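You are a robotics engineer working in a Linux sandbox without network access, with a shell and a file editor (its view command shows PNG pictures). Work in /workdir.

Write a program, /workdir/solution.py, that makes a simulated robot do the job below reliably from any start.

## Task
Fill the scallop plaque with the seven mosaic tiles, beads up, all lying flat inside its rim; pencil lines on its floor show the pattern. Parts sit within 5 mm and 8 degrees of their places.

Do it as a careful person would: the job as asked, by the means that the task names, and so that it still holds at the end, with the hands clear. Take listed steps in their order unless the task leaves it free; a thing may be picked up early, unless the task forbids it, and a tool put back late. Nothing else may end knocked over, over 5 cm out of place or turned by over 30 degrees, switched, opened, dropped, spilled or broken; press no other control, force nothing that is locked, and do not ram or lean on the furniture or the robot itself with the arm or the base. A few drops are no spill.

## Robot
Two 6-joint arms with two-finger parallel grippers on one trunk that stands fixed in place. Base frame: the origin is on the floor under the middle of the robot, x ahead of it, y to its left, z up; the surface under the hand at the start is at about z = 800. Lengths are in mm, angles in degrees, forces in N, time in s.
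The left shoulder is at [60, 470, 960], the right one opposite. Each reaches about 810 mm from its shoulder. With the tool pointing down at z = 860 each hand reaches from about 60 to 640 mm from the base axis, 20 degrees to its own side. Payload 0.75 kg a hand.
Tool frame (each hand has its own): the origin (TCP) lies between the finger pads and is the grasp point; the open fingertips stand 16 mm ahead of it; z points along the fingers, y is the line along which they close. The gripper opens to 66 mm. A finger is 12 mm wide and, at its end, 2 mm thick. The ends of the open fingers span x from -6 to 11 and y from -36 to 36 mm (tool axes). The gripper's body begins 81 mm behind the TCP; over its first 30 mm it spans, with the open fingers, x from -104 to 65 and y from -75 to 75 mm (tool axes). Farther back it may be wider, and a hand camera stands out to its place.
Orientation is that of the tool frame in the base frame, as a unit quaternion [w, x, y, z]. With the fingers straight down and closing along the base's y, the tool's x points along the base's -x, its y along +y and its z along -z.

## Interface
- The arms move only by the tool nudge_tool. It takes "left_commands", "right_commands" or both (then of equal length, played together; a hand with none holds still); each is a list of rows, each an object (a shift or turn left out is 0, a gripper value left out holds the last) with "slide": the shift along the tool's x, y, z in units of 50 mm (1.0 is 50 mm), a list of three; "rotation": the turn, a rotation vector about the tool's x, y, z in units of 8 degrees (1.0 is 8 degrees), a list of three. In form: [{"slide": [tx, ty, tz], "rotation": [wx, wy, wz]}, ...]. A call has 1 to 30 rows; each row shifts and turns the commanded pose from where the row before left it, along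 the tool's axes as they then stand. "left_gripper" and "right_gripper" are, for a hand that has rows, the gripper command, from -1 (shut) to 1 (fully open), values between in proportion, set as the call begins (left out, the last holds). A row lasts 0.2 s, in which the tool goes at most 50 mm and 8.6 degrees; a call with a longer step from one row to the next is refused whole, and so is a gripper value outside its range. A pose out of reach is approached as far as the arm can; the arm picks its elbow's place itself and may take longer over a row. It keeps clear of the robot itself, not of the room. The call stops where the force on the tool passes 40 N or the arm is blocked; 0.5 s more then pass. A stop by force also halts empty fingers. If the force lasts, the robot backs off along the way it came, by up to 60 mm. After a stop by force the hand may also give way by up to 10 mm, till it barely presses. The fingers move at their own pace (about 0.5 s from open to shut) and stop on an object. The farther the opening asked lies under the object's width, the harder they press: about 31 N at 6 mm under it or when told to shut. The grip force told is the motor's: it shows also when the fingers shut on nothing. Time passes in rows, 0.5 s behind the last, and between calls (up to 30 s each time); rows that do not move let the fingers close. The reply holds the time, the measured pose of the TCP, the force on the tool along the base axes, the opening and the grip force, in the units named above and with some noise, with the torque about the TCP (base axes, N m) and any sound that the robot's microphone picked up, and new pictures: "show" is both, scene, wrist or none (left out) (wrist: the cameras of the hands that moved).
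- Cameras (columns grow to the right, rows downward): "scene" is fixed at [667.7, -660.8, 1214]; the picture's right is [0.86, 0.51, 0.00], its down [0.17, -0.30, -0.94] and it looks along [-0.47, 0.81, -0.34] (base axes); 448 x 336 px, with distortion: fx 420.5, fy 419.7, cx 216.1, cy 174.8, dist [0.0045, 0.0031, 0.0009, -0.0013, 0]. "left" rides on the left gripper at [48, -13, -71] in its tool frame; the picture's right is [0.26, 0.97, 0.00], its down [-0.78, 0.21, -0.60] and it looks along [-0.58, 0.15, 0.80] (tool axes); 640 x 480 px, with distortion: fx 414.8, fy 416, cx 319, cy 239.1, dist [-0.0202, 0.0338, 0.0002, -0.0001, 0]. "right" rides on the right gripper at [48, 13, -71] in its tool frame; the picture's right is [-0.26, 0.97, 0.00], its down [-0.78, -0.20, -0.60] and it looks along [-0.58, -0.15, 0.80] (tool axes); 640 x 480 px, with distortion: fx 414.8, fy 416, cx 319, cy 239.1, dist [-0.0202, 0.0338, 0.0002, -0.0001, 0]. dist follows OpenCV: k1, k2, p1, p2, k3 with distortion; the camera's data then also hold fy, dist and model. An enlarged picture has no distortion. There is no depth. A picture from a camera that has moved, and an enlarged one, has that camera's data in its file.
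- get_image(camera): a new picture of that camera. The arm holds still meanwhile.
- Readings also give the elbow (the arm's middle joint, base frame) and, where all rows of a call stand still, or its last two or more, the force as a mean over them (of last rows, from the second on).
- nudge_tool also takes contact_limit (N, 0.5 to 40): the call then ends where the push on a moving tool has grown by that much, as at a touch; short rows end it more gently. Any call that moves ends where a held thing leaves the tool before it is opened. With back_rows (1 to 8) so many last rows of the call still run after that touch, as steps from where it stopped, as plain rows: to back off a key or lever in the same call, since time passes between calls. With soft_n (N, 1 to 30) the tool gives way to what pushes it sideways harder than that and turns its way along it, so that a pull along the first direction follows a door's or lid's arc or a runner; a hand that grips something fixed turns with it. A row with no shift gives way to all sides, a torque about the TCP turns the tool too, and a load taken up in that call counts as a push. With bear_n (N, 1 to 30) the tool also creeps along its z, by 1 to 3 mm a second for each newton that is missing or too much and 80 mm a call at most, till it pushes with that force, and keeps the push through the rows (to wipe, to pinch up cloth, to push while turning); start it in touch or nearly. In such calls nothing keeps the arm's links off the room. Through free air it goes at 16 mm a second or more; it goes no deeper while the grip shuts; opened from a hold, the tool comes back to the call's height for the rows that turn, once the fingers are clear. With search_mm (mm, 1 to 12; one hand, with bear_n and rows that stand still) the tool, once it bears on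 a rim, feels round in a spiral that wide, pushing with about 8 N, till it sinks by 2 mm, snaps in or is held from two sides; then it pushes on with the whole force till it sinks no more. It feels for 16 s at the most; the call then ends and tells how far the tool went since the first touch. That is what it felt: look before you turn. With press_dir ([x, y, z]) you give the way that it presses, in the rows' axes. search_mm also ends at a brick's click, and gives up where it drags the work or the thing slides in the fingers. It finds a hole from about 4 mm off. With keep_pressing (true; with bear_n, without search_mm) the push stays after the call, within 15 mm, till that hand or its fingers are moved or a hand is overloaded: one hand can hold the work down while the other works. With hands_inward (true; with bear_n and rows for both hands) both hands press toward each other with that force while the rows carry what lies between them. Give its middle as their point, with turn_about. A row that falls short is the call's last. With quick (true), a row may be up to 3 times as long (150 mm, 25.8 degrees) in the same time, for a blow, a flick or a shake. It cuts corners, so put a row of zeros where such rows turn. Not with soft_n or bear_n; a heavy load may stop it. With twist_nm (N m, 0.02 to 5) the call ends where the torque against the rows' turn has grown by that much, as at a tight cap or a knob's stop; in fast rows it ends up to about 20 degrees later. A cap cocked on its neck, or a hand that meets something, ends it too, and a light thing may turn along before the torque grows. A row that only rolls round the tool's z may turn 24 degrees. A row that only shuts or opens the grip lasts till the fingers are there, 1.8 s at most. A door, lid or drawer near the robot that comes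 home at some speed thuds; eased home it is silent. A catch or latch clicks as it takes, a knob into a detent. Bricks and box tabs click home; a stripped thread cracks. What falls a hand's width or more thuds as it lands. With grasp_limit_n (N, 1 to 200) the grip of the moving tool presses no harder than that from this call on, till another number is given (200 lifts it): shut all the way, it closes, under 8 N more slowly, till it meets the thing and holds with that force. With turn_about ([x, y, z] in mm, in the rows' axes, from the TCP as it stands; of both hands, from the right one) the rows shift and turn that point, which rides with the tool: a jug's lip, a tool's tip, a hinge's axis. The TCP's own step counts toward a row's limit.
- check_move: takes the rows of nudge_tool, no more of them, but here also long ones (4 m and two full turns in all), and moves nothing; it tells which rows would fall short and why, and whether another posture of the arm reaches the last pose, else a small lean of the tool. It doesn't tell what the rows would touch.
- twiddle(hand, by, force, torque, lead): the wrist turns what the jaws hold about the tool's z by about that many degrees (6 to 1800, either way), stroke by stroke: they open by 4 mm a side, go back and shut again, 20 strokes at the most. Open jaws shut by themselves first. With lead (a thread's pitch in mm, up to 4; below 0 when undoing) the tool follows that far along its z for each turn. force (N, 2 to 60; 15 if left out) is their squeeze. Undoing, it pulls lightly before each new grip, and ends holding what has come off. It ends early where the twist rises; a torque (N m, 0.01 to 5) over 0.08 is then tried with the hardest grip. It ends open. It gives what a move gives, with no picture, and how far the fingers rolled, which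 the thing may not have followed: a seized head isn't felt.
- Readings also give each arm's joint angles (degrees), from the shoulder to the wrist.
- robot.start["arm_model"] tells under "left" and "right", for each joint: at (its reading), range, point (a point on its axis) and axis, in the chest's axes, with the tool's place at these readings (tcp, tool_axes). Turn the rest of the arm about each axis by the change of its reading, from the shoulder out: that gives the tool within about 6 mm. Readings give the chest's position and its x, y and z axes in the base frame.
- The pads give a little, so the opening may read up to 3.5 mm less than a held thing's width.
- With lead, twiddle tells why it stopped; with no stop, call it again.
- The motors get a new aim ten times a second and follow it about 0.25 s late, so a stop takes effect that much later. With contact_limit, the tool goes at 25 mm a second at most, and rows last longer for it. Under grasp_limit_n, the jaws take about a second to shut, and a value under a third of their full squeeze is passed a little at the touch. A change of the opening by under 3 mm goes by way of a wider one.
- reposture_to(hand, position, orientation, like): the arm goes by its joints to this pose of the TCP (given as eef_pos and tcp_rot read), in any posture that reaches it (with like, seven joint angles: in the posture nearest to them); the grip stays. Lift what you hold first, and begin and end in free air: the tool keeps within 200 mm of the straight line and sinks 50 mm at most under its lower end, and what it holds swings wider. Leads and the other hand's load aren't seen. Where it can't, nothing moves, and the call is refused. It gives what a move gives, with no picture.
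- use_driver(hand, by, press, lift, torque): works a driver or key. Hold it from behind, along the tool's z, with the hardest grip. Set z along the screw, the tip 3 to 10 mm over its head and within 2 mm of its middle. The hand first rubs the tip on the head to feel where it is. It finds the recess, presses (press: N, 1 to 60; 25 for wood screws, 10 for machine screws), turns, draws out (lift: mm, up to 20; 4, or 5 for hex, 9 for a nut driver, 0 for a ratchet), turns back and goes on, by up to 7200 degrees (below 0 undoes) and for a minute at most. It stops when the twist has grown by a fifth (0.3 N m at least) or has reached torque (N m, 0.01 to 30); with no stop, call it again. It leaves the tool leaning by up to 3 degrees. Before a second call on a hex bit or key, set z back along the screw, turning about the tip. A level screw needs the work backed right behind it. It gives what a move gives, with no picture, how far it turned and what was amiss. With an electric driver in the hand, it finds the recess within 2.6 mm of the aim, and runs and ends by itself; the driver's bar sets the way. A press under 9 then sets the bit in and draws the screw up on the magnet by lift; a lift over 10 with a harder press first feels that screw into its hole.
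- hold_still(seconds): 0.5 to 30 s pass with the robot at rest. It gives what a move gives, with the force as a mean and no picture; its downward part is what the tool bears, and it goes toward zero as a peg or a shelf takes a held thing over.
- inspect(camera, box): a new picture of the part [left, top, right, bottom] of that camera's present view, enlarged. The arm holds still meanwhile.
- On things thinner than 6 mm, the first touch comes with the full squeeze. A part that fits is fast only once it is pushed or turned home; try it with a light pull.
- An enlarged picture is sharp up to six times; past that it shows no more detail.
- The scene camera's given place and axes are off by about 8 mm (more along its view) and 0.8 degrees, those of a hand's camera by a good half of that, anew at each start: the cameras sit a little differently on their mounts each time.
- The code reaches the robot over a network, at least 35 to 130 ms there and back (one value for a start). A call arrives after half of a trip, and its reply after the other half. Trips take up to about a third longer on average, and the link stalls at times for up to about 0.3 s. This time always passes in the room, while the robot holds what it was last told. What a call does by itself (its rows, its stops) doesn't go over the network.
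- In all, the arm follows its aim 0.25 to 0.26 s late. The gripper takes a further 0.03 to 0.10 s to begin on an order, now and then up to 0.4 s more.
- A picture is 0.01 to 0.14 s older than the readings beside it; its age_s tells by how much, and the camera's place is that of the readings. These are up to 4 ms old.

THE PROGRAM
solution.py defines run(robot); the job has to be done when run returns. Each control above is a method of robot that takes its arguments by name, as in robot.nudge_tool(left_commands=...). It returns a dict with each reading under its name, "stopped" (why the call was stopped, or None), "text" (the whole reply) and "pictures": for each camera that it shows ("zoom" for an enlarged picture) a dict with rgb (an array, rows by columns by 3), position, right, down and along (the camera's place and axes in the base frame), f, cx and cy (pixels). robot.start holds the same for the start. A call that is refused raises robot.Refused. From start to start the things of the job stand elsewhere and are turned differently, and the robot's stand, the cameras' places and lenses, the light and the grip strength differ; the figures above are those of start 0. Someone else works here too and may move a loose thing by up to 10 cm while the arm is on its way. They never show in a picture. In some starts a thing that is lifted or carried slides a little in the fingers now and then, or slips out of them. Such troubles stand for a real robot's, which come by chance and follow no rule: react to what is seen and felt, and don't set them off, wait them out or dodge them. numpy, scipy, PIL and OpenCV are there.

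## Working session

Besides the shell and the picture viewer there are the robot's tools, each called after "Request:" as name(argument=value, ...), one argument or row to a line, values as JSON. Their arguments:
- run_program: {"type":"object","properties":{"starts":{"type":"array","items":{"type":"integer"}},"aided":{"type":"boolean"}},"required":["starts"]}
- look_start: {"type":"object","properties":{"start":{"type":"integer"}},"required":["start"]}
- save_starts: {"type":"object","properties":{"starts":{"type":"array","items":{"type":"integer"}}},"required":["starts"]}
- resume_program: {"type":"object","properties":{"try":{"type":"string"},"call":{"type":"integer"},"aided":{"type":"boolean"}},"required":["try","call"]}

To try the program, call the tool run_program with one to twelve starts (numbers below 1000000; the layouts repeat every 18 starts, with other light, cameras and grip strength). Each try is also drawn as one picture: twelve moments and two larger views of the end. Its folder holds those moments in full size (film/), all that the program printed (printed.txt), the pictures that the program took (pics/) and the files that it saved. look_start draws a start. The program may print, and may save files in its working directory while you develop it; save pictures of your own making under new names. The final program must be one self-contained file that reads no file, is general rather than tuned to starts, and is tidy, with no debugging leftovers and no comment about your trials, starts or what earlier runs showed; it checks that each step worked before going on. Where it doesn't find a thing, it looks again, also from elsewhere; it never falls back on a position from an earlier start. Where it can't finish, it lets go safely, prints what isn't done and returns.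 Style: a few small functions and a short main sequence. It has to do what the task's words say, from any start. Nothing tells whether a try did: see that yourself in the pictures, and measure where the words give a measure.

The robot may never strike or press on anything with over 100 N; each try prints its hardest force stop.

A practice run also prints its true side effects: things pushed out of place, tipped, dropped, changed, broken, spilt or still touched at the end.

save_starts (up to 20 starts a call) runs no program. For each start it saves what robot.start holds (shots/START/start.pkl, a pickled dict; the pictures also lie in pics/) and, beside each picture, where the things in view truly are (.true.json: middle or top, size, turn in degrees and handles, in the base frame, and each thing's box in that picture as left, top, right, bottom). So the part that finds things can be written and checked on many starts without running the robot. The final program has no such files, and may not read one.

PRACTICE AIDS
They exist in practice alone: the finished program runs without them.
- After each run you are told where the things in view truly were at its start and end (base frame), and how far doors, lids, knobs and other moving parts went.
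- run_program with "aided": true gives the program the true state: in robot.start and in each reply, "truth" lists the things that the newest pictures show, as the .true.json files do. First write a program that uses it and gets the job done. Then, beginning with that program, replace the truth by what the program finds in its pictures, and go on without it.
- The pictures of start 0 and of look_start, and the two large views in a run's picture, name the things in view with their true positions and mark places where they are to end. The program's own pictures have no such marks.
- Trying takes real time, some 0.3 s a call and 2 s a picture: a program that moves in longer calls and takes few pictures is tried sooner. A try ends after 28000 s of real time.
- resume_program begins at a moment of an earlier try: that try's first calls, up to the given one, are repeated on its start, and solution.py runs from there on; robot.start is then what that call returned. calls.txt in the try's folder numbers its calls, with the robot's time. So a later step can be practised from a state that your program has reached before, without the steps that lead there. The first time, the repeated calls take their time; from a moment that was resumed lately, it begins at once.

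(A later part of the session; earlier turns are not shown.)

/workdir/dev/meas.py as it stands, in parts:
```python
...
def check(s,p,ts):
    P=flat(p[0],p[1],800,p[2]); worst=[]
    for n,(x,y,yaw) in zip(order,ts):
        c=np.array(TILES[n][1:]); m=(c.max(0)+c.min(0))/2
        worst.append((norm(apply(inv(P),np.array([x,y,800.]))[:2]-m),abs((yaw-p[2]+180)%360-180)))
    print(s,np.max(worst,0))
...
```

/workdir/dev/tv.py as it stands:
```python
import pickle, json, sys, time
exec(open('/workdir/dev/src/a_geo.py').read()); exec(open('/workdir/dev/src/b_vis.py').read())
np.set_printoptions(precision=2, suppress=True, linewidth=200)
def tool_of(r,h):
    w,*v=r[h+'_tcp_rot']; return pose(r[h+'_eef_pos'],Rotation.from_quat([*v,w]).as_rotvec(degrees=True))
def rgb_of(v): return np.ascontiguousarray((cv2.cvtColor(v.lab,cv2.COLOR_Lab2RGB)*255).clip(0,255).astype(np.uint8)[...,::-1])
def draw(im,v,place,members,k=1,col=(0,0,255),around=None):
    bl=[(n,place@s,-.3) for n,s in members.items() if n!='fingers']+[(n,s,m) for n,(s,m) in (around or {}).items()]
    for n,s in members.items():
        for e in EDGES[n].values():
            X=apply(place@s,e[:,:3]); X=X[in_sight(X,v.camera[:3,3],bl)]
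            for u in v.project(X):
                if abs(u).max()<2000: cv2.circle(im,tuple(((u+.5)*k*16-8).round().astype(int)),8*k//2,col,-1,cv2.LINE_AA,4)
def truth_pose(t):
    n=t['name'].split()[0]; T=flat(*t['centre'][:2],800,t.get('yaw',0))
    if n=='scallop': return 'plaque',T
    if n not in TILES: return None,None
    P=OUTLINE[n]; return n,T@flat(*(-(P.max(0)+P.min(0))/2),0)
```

View /workdir/runs/025_start93/film.png

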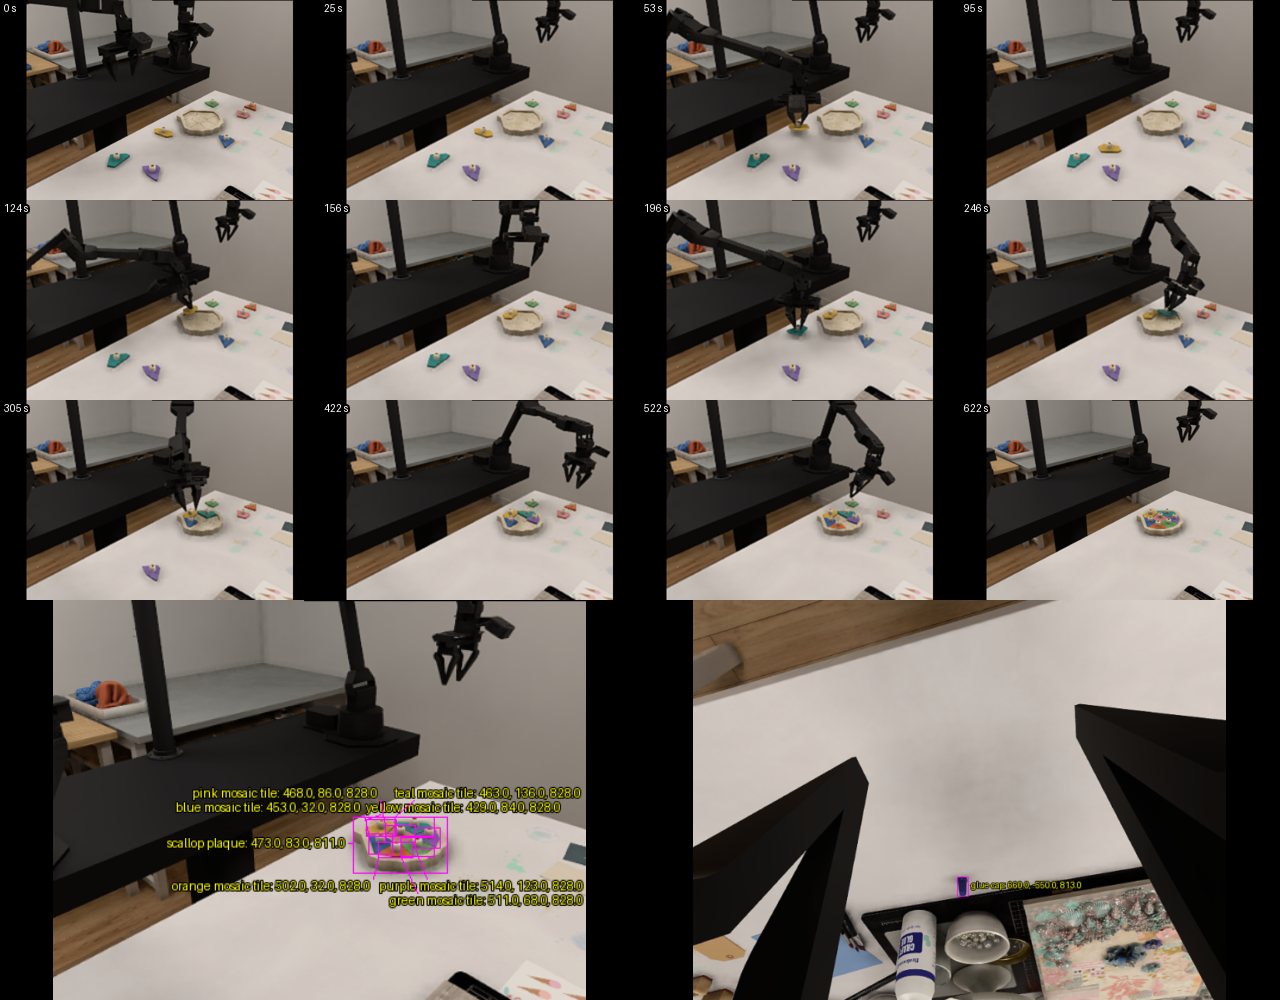

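Request:
run_program(
  starts=[102,103,104,105,106,107,111,119],
)

```text
start 102: the program ran to its end; ended at 564 s after 471 calls; force stops 0; side effects: none; picture: runs/026_start102/film.png
truly, at the start (base frame, mm): scallop plaque middle [431.0, 74.0, 811.0], turned -7.0 degrees; yellow mosaic tile middle [460.0, -145.0, 812.0], turned 176.0 degrees; teal mosaic tile middle [543.0, -275.0, 812.0], turned 175.0 degrees; pink mosaic tile middle [427.0, 356.0, 812.0], turned 67.0 degrees; blue mosaic tile middle [576.0, 214.0, 812.0], turned -105.0 degrees; purple mosaic tile middle [346.0, -132.0, 812.0], turned -66.0 degrees; green mosaic tile middle [439.0, 245.0, 812.0], turned 25.0 degrees; orange mosaic tile middle [544.0, 295.0, 812.0], turned 15.0 degrees
truly, at the end (base frame, mm): scallop plaque middle [429.0, 72.0, 811.0], turned -7.0 degrees; yellow mosaic tile middle [423.0, 28.0, 828.0], turned -8.0 degrees; teal mosaic tile middle [376.0, 67.0, 828.0], turned -7.0 degrees; pink mosaic tile middle [427.0, 66.0, 828.0], turned -8.0 degrees; blue mosaic tile middle [477.0, 45.0, 828.0], turned -7.0 degrees; purple mosaic tile middle [392.0, 115.0, 828.0], turned -7.0 degrees; green mosaic tile middle [445.0, 110.0, 828.0], turned -7.0 degrees; orange mosaic tile middle [484.0, 94.0, 828.0], turned -7.0 degrees; glue cap middle [610.0, -550.0, 813.0], turned -90.0 degrees; bottle of craft glue middle [676.0, -636.0, 887.0], turned -70.0 degrees; pearl middle [708.0, -546.0, 829.0], turned 18.0 degrees; pearl middle [706.0, -572.0, 827.0], turned 71.0 degrees; pearl middle [716.0, -530.0, 827.0], turned 66.0 degrees; white bowl of pearls middle [710.0, -554.0, 828.0], turned -90.0 degrees
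truly, parts that move: switch of the heat tool slides from 0 (shut) to 10 (open) mm: 0 at the start, 0 to 0 on the way, 0 at the end
the orange tile is not where it was
All seven tiles are laid.

start 103: the program ran to its end; ended at 539 s after 434 calls; force stops 0; side effects: none; picture: runs/026_start103/film.png
truly, at the start (base frame, mm): scallop plaque middle [395.0, 26.0, 811.0], turned -78.0 degrees; yellow mosaic tile middle [241.0, -15.0, 812.0], turned 102.0 degrees; teal mosaic tile middle [391.0, -260.0, 812.0], turned 174.0 degrees; pink mosaic tile middle [326.0, 378.0, 812.0], turned -146.0 degrees; blue mosaic tile middle [390.0, 278.0, 812.0], turned 156.0 degrees; purple mosaic tile middle [398.0, -146.0, 812.0], turned -25.0 degrees; green mosaic tile middle [291.0, 229.0, 812.0], turned -163.0 degrees; orange mosaic tile middle [497.0, 216.0, 812.0], turned 4.0 degrees; cream chipboard tag middle [605.0, 250.0, 801.0], turned -94.0 degrees; dark tag with a powdered star middle [605.0, 345.0, 801.0], turned -81.0 degrees
truly, at the end (base frame, mm): scallop plaque middle [395.0, 26.0, 811.0], turned -78.0 degrees; yellow mosaic tile middle [351.0, 16.0, 828.0], turned -77.0 degrees; teal mosaic tile middle [373.0, 74.0, 828.0], turned -78.0 degrees; pink mosaic tile middle [388.0, 27.0, 828.0], turned -78.0 degrees; blue mosaic tile middle [387.0, -29.0, 828.0], turned -77.0 degrees; purple mosaic tile middle [425.0, 75.0, 828.0], turned -77.0 degrees; green mosaic tile middle [436.0, 21.0, 828.0], turned -78.0 degrees; orange mosaic tile middle [435.0, -17.0, 828.0], turned -78.0 degrees; glue cap middle [510.0, -500.0, 813.0], turned -90.0 degrees; bottle of craft glue middle [576.0, -586.0, 887.0], turned -70.0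 degrees; silver filigree bead middle [592.0, -488.0, 828.0], turned 137.0 degrees; pearl middle [594.0, -511.0, 825.0], turned -19.0 degrees; pearl middle [594.0, -524.0, 827.0], turned 66.0 degrees; pearl middle [597.0, -500.0, 824.0], turned -10.0 degrees; pearl middle [608.0, -496.0, 829.0], turned 18.0 degrees; pearl middle [607.0, -486.0, 823.0], turned 36.0 degrees
truly, parts that move: switch of the heat tool slides from 0 (shut) to 10 (open) mm: 0 at the start, 0 to 0 on the way, 0 at the end
the orange tile is not where it was
All seven tiles are laid.

start 104: the program ran to its end; ended at 426 s after 363 calls; force stops 0; side effects: none; picture: runs/026_start104/film.png
truly, at the start (base frame, mm): scallop plaque middle [346.0, 118.0, 811.0], turned -91.0 degrees; yellow mosaic tile middle [305.0, -115.0, 812.0], turned 168.0 degrees; teal mosaic tile middle [437.0, -88.0, 812.0], turned 63.0 degrees; pink mosaic tile middle [245.0, 287.0, 812.0], turned -38.0 degrees; blue mosaic tile middle [496.0, 170.0, 812.0], turned 64.0 degrees; purple mosaic tile middle [249.0, -35.0, 812.0], turned 73.0 degrees; green mosaic tile middle [379.0, 417.0, 812.0], turned -75.0 degrees; orange mosaic tile middle [379.0, 300.0, 812.0], turned -98.0 degrees; cream chipboard tag middle [605.0, 300.0, 801.0], turned -94.0 degrees; dark tag with a powdered star middle [605.0, 395.0, 801.0], turned -81.0 degrees; printed sheet of ice creams middle [662.0, 17.0, 801.0], its own corners [[613.0, 59.0, 800.0], [611.0, -21.0, 800.0], [711.0, -24.0, 800.0], [713.0, 56.0, 800.0]], 100% lying open; pale pink flower middle [698.0, -165.0, 827.0], turned -90.0 degrees; periwinkle daisy middle [743.0, -50.0, 818.0], turned -61.0 degrees; mint daisy middle [746.0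, -22.0, 813.0], turned -61.0 degrees; violet flower on the panel middle [728.0, -182.0, 828.0], turned -90.0 degrees
truly, at the end (base frame, mm): scallop plaque middle [346.0, 118.0, 811.0], turned -91.0 degrees; yellow mosaic tile middle [302.0, 119.0, 828.0], turned -90.0 degrees; teal mosaic tile middle [337.0, 171.0, 828.0], turned -91.0 degrees; pink mosaic tile middle [340.0, 121.0, 828.0], turned -91.0 degrees; blue mosaic tile middle [325.0, 68.0, 828.0], turned -91.0 degrees; purple mosaic tile middle [386.0, 159.0, 828.0], turned -91.0 degrees; green mosaic tile middle [385.0, 104.0, 828.0], turned -91.0 degrees; orange mosaic tile middle [375.0, 67.0, 828.0], turned -91.0 degrees; glue cap middle [510.0, -450.0, 813.0], turned -90.0 degrees; bottle of craft glue middle [576.0, -536.0, 887.0], turned -70.0 degrees; silver filigree bead middle [592.0, -438.0, 828.0], turned 137.0 degrees; pearl middle [594.0, -474.0, 827.0], turned 66.0 degrees; pearl middle [594.0, -461.0, 825.0], turned -19.0 degrees; pearl middle [597.0, -450.0, 824.0], turned -10.0 degrees; pearl middle [606.0, -472.0, 827.0], turned 71.0 degrees; pearl middle [608.0, -446.0, 829.0], turned 18.0 degrees
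the teal tile is not where it was
All seven tiles are laid.

start 105: the program ran to its end; ended at 442 s after 386 calls; force stops 0; side effects: none; picture: runs/026_start105/film.png
truly, at the start (base frame, mm): scallop plaque middle [434.0, 171.0, 811.0], turned -20.0 degrees; yellow mosaic tile middle [510.0, -82.0, 812.0], turned -56.0 degrees; teal mosaic tile middle [370.0, -144.0, 812.0], turned 149.0 degrees; pink mosaic tile middle [369.0, 447.0, 812.0], turned 60.0 degrees; blue mosaic tile middle [459.0, 448.0, 812.0], turned -161.0 degrees; purple mosaic tile middle [431.0, 24.0, 812.0], turned -179.0 degrees; green mosaic tile middle [393.0, 360.0, 812.0], turned -93.0 degrees; orange mosaic tile middle [506.0, 365.0, 812.0], turned -91.0 degrees
truly, at the end (base frame, mm): scallop plaque middle [434.0, 171.0, 811.0], turned -20.0 degrees; yellow mosaic tile middle [419.0, 129.0, 828.0], turned -20.0 degrees; teal mosaic tile middle [381.0, 179.0, 828.0], turned -20.0 degrees; pink mosaic tile middle [428.0, 165.0, 828.0], turned -20.0 degrees; blue mosaic tile middle [475.0, 134.0, 828.0], turned -20.0 degrees; purple mosaic tile middle [408.0, 222.0, 828.0], turned -20.0 degrees; green mosaic tile middle [461.0, 203.0, 828.0], turned -20.0 degrees; orange mosaic tile middle [492.0, 182.0, 828.0], turned -20.0 degrees; glue cap middle [610.0, -450.0, 813.0], turned -90.0 degrees; bottle of craft glue middle [676.0, -536.0, 887.0], turned -70.0 degrees; pearl middle [697.0, -450.0, 824.0], turned -10.0 degrees; pearl middle [706.0, -472.0, 827.0], turned 71.0 degrees; pearl middle [708.0, -446.0, 829.0], turned 18.0 degrees; pearl middle [707.0, -436.0, 823.0], turned 36.0 degrees; white bowl of pearls middle [710.0, -454.0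, 828.0], turned -90.0 degrees; silver filigree bead middle [711.0, -458.0, 825.0], turned 99.0 degrees
All seven tiles are laid.

start 106: the program ran to its end; ended at 435 s after 363 calls; force stops 0; side effects: none; picture: runs/026_start106/film.png
truly, at the start (base frame, mm): scallop plaque middle [309.0, 118.0, 811.0], turned -85.0 degrees; yellow mosaic tile middle [428.0, -43.0, 812.0], turned -30.0 degrees; teal mosaic tile middle [257.0, -192.0, 812.0], turned -93.0 degrees; pink mosaic tile middle [272.0, 376.0, 812.0], turned -56.0 degrees; blue mosaic tile middle [483.0, 295.0, 812.0], turned 24.0 degrees; purple mosaic tile middle [325.0, -63.0, 812.0], turned -164.0 degrees; green mosaic tile middle [289.0, 286.0, 812.0], turned -44.0 degrees; orange mosaic tile middle [383.0, 353.0, 812.0], turned -80.0 degrees; printed sheet of ice creams middle [662.0, -33.0, 801.0], its own corners [[613.0, 9.0, 800.0], [611.0, -71.0, 800.0], [711.0, -74.0, 800.0], [713.0, 6.0, 800.0]], 100% lying open; dark tag with a powdered star middle [605.0, 345.0, 801.0], turned -81.0 degrees; cream chipboard tag middle [605.0, 250.0, 801.0], turned -94.0 degrees; pale pink flower middle [698.0, -215.0, 827.0], turned -90.0 degrees; periwinkle daisy middle [743.0, -100.0, 818.0], turned -61.0 degrees; mint daisy middle [746.0, -72.0, 813.0], turned -61.0 degrees
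truly, at the end (base frame, mm): scallop plaque middle [309.0, 118.0, 811.0], turned -85.0 degrees; yellow mosaic tile middle [264.0, 114.0, 828.0], turned -85.0 degrees; teal mosaic tile middle [294.0, 169.0, 828.0], turned -85.0 degrees; pink mosaic tile middle [302.0, 121.0, 828.0], turned -85.0 degrees; blue mosaic tile middle [292.0, 65.0, 828.0], turned -85.0 degrees; purple mosaic tile middle [344.0, 162.0, 828.0], turned -85.0 degrees; green mosaic tile middle [348.0, 107.0, 828.0], turned -85.0 degrees; orange mosaic tile middle [342.0, 70.0, 828.0], turned -85.0 degrees; glue cap middle [510.0, -500.0, 813.0], turned -90.0 degrees; bottle of craft glue middle [576.0, -586.0, 887.0], turned -70.0 degrees; silver filigree bead middle [592.0, -488.0, 828.0], turned 137.0 degrees; pearl middle [594.0, -511.0, 825.0], turned -19.0 degrees; pearl middle [594.0, -524.0, 827.0], turned 66.0 degrees; pearl middle [597.0, -500.0, 824.0], turned -10.0 degrees; pearl middle [608.0, -496.0, 829.0], turned 18.0 degrees; pearl middle [607.0, -486.0, 823.0], turned 36.0 degrees
the teal tile is not where it was
All seven tiles are laid.

start 107: the program ran to its end; ended at 397 s after 358 calls; force stops 0; side effects: none; picture: runs/026_start107/film.png
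truly, at the start (base frame, mm): scallop plaque middle [399.0, 188.0, 811.0], turned -89.0 degrees; yellow mosaic tile middle [418.0, -9.0, 812.0], turned -65.0 degrees; teal mosaic tile middle [473.0, -175.0, 812.0], turned 50.0 degrees; pink mosaic tile middle [285.0, 398.0, 812.0], turned -147.0 degrees; blue mosaic tile middle [475.0, 366.0, 812.0], turned 93.0 degrees; purple mosaic tile middle [303.0, -35.0, 812.0], turned -117.0 degrees; green mosaic tile middle [544.0, 173.0, 812.0], turned 84.0 degrees; orange mosaic tile middle [409.0, 439.0, 812.0], turned -179.0 degrees
truly, at the end (base frame, mm): scallop plaque middle [399.0, 188.0, 811.0], turned -89.0 degrees; yellow mosaic tile middle [355.0, 187.0, 828.0], turned -89.0 degrees; teal mosaic tile middle [387.0, 240.0, 828.0], turned -89.0 degrees; pink mosaic tile middle [392.0, 189.0, 828.0], turned -88.0 degrees; blue mosaic tile middle [379.0, 136.0, 828.0], turned -89.0 degrees; purple mosaic tile middle [437.0, 230.0, 828.0], turned -88.0 degrees; green mosaic tile middle [439.0, 176.0, 828.0], turned -89.0 degrees; orange mosaic tile middle [431.0, 137.0, 828.0], turned -89.0 degrees; glue cap middle [560.0, -450.0, 813.0], turned -90.0 degrees; bottle of craft glue middle [626.0, -536.0, 887.0], turned -70.0 degrees; silver filigree bead middle [642.0, -438.0, 828.0], turned 137.0 degrees; pearl middle [647.0, -450.0, 824.0], turned -10.0 degrees; pearl middle [656.0, -472.0, 827.0], turned 71.0 degrees; pearl middle [658.0, -446.0, 829.0], turned 18.0 degrees; pearl middle [657.0, -436.0, 823.0], turned 36.0 degrees; white bowl of pearls middle [660.0, -454.0, 828.0], turned -90.0 degrees
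the teal tile is not where it was
All seven tiles are laid.

start 111: the program ran to its end; ended at 575 s after 471 calls; force stops 0; side effects: none; picture: runs/026_start111/film.png
truly, at the start (base frame, mm): scallop plaque middle [473.0, 83.0, 811.0], turned -91.0 degrees; yellow mosaic tile middle [420.0, -61.0, 812.0], turned 11.0 degrees; teal mosaic tile middle [426.0, -262.0, 812.0], turned 147.0 degrees; pink mosaic tile middle [558.0, 252.0, 812.0], turned -74.0 degrees; blue mosaic tile middle [595.0, 41.0, 812.0], turned -92.0 degrees; purple mosaic tile middle [534.0, -234.0, 812.0], turned 137.0 degrees; green mosaic tile middle [415.0, 255.0, 812.0], turned 176.0 degrees; orange mosaic tile middle [548.0, 339.0, 812.0], turned 114.0 degrees
truly, at the end (base frame, mm): scallop plaque middle [473.0, 83.0, 811.0], turned -91.0 degrees; yellow mosaic tile middle [428.0, 84.0, 828.0], turned -91.0 degrees; teal mosaic tile middle [464.0, 135.0, 828.0], turned -91.0 degrees; pink mosaic tile middle [467.0, 86.0, 828.0], turned -90.0 degrees; blue mosaic tile middle [452.0, 32.0, 828.0], turned -91.0 degrees; purple mosaic tile middle [513.0, 124.0, 828.0], turned -91.0 degrees; green mosaic tile middle [512.0, 69.0, 828.0], turned -91.0 degrees; orange mosaic tile middle [503.0, 32.0, 828.0], turned -91.0 degrees; glue cap middle [660.0, -550.0, 813.0], turned -90.0 degrees
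the green tile is not where it was
All seven tiles are laid.

start 119: the program ran to its end; ended at 560 s after 473 calls; force stops 0; side effects: none; picture: runs/026_start119/film.png
truly, at the start (base frame, mm): scallop plaque middle [536.0, 203.0, 811.0], turned -169.0 degrees; yellow mosaic tile middle [568.0, 58.0, 812.0], turned -4.0 degrees; teal mosaic tile middle [547.0, -193.0, 812.0], turned -120.0 degrees; pink mosaic tile middle [465.0, 478.0, 812.0], turned 140.0 degrees; blue mosaic tile middle [535.0, 362.0, 812.0], turned -169.0 degrees; purple mosaic tile middle [435.0, -54.0, 812.0], turned -115.0 degrees; green mosaic tile middle [428.0, 353.0, 812.0], turned 59.0 degrees; orange mosaic tile middle [633.0, 382.0, 812.0], turned 159.0 degrees
truly, at the end (base frame, mm): scallop plaque middle [536.0, 203.0, 811.0], turned -169.0 degrees; yellow mosaic tile middle [528.0, 247.0, 828.0], turned -170.0 degrees; teal mosaic tile middle [585.0, 223.0, 828.0], turned -169.0 degrees; pink mosaic tile middle [538.0, 210.0, 828.0], turned -170.0 degrees; blue mosaic tile middle [482.0, 214.0, 828.0], turned -169.0 degrees; purple mosaic tile middle [584.0, 172.0, 828.0], turned -169.0 degrees; green mosaic tile middle [530.0, 162.0, 828.0], turned -169.0 degrees; orange mosaic tile middle [491.0, 164.0, 828.0], turned -169.0 degrees; glue cap middle [660.0, -450.0, 813.0], turned -90.0 degrees; bottle of craft glue middle [726.0, -536.0, 887.0], turned -70.0 degrees
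truly, parts that move: switch of the heat tool slides from 0 (shut) to 10 (open) mm: 0 at the start, 0 to 0 on the way, 0 at the end
the teal tile is not where it was
All seven tiles are laid.
```

```bash
cd /workdir/dev; python - <<'E'
from meas import *
D={102:((429,72,-7),[(423,28,-8),(376,67,-7),(427,66,-8),(477,45,-7),(392,115,-7),(445,110,-7),(484,94,-7)]),
103:((395,26,-78),[(351,16,-77),(373,74,-78),(388,27,-78),(387,-29,-77),(425,75,-77),(436,21,-78),(435,-17,-78)]),
104:((346,118,-91),[(302,119,-90),(337,171,-91),(340,121,-91),(325,68,-91),(386,159,-91),(385,104,-91),(375,67,-91)]),
105:((434,171,-20),[(419,129,-20),(381,179,-20),(428,165,-20),(475,134,-20),(408,222,-20),(461,203,-20),(492,182,-20)]),
106:((309,118,-85),[(264,114,-85),(294,169,-85),(302,121,-85),(292,65,-85),(344,162,-85),(348,107,-85),(342,70,-85)]),
107:((399,188,-89),[(355,187,-89),(387,240,-89),(392,189,-88),(379,136,-89),(437,230,-88),(439,176,-89),(431,137,-89)]),
111:((473,83,-91),[(428,84,-91),(464,135,-91),(467,86,-90),(452,32,-91),(513,124,-91),(512,69,-91),(503,32,-91)]),
119:((536,203,-169),[(528,247,-170),(585,223,-169),(538,210,-170),(482,214,-169),(584,172,-169),(530,162,-169),(491,164,-169)])}
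for s,(p,ts) in D.items(): check(s,p,ts)
E
cd ..; cmp solution.py runs/026_start119/solution.py && cmp solution.py runs/025_start90/solution.py && echo same; head -3 runs/026_start102/calls.txt | cut -c1-250; grep -il "thud\|sound" runs/02[56]*/calls.txt; for r in runs/02[56]*; do echo $r $(grep -c "does not sit\|left the tool" $r/printed.txt) $(grep -c "not where" $r/printed.txt); done; f=$(ls runs/026_start102/pics/*zoom*.png | tail -1); echo $f; cp $f dev/v.png
```

```text
102 [2.93 1.  ]
103 [1.44 1.  ]
104 [1.61 1.  ]
105 [1.73 0.  ]
106 [2. 0.]
107 [2.03 1.  ]
111 [1.4 1. ]
119 [2.09 1.  ]
same
1 5.0 s reposture_to
2 5.8 s reposture_to
3 9.6 s nudge_tool
runs/025_start100 0 3
runs/025_start101 0 1
runs/025_start90 1 1
runs/025_start91 2 3
runs/025_start92 2 3
runs/025_start93 0 1
runs/025_start94 0 0
runs/025_start95 0 0
runs/025_start96 0 1
runs/025_start97 0 0
runs/025_start98 0 2
runs/025_start99 0 1
runs/026_start102 0 1
runs/026_start103 0 1
runs/026_start104 0 1
runs/026_start105 0 0
runs/026_start106 0 1
runs/026_start107 0 1
runs/026_start111 0 1
runs/026_start119 0 1
runs/026_start102/pics/517_zoom.png
```

View /workdir/dev/v.png

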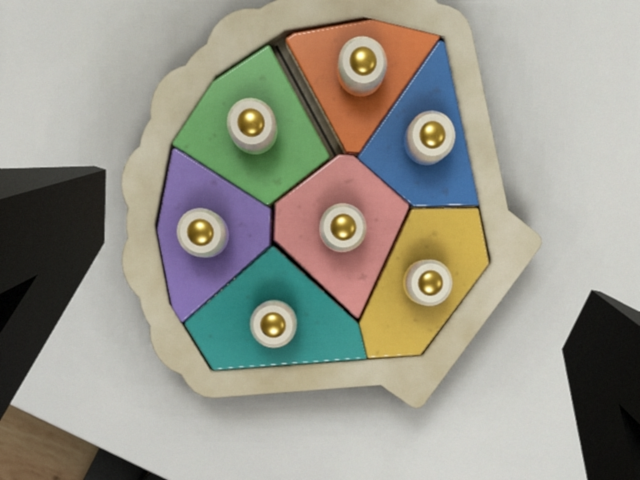

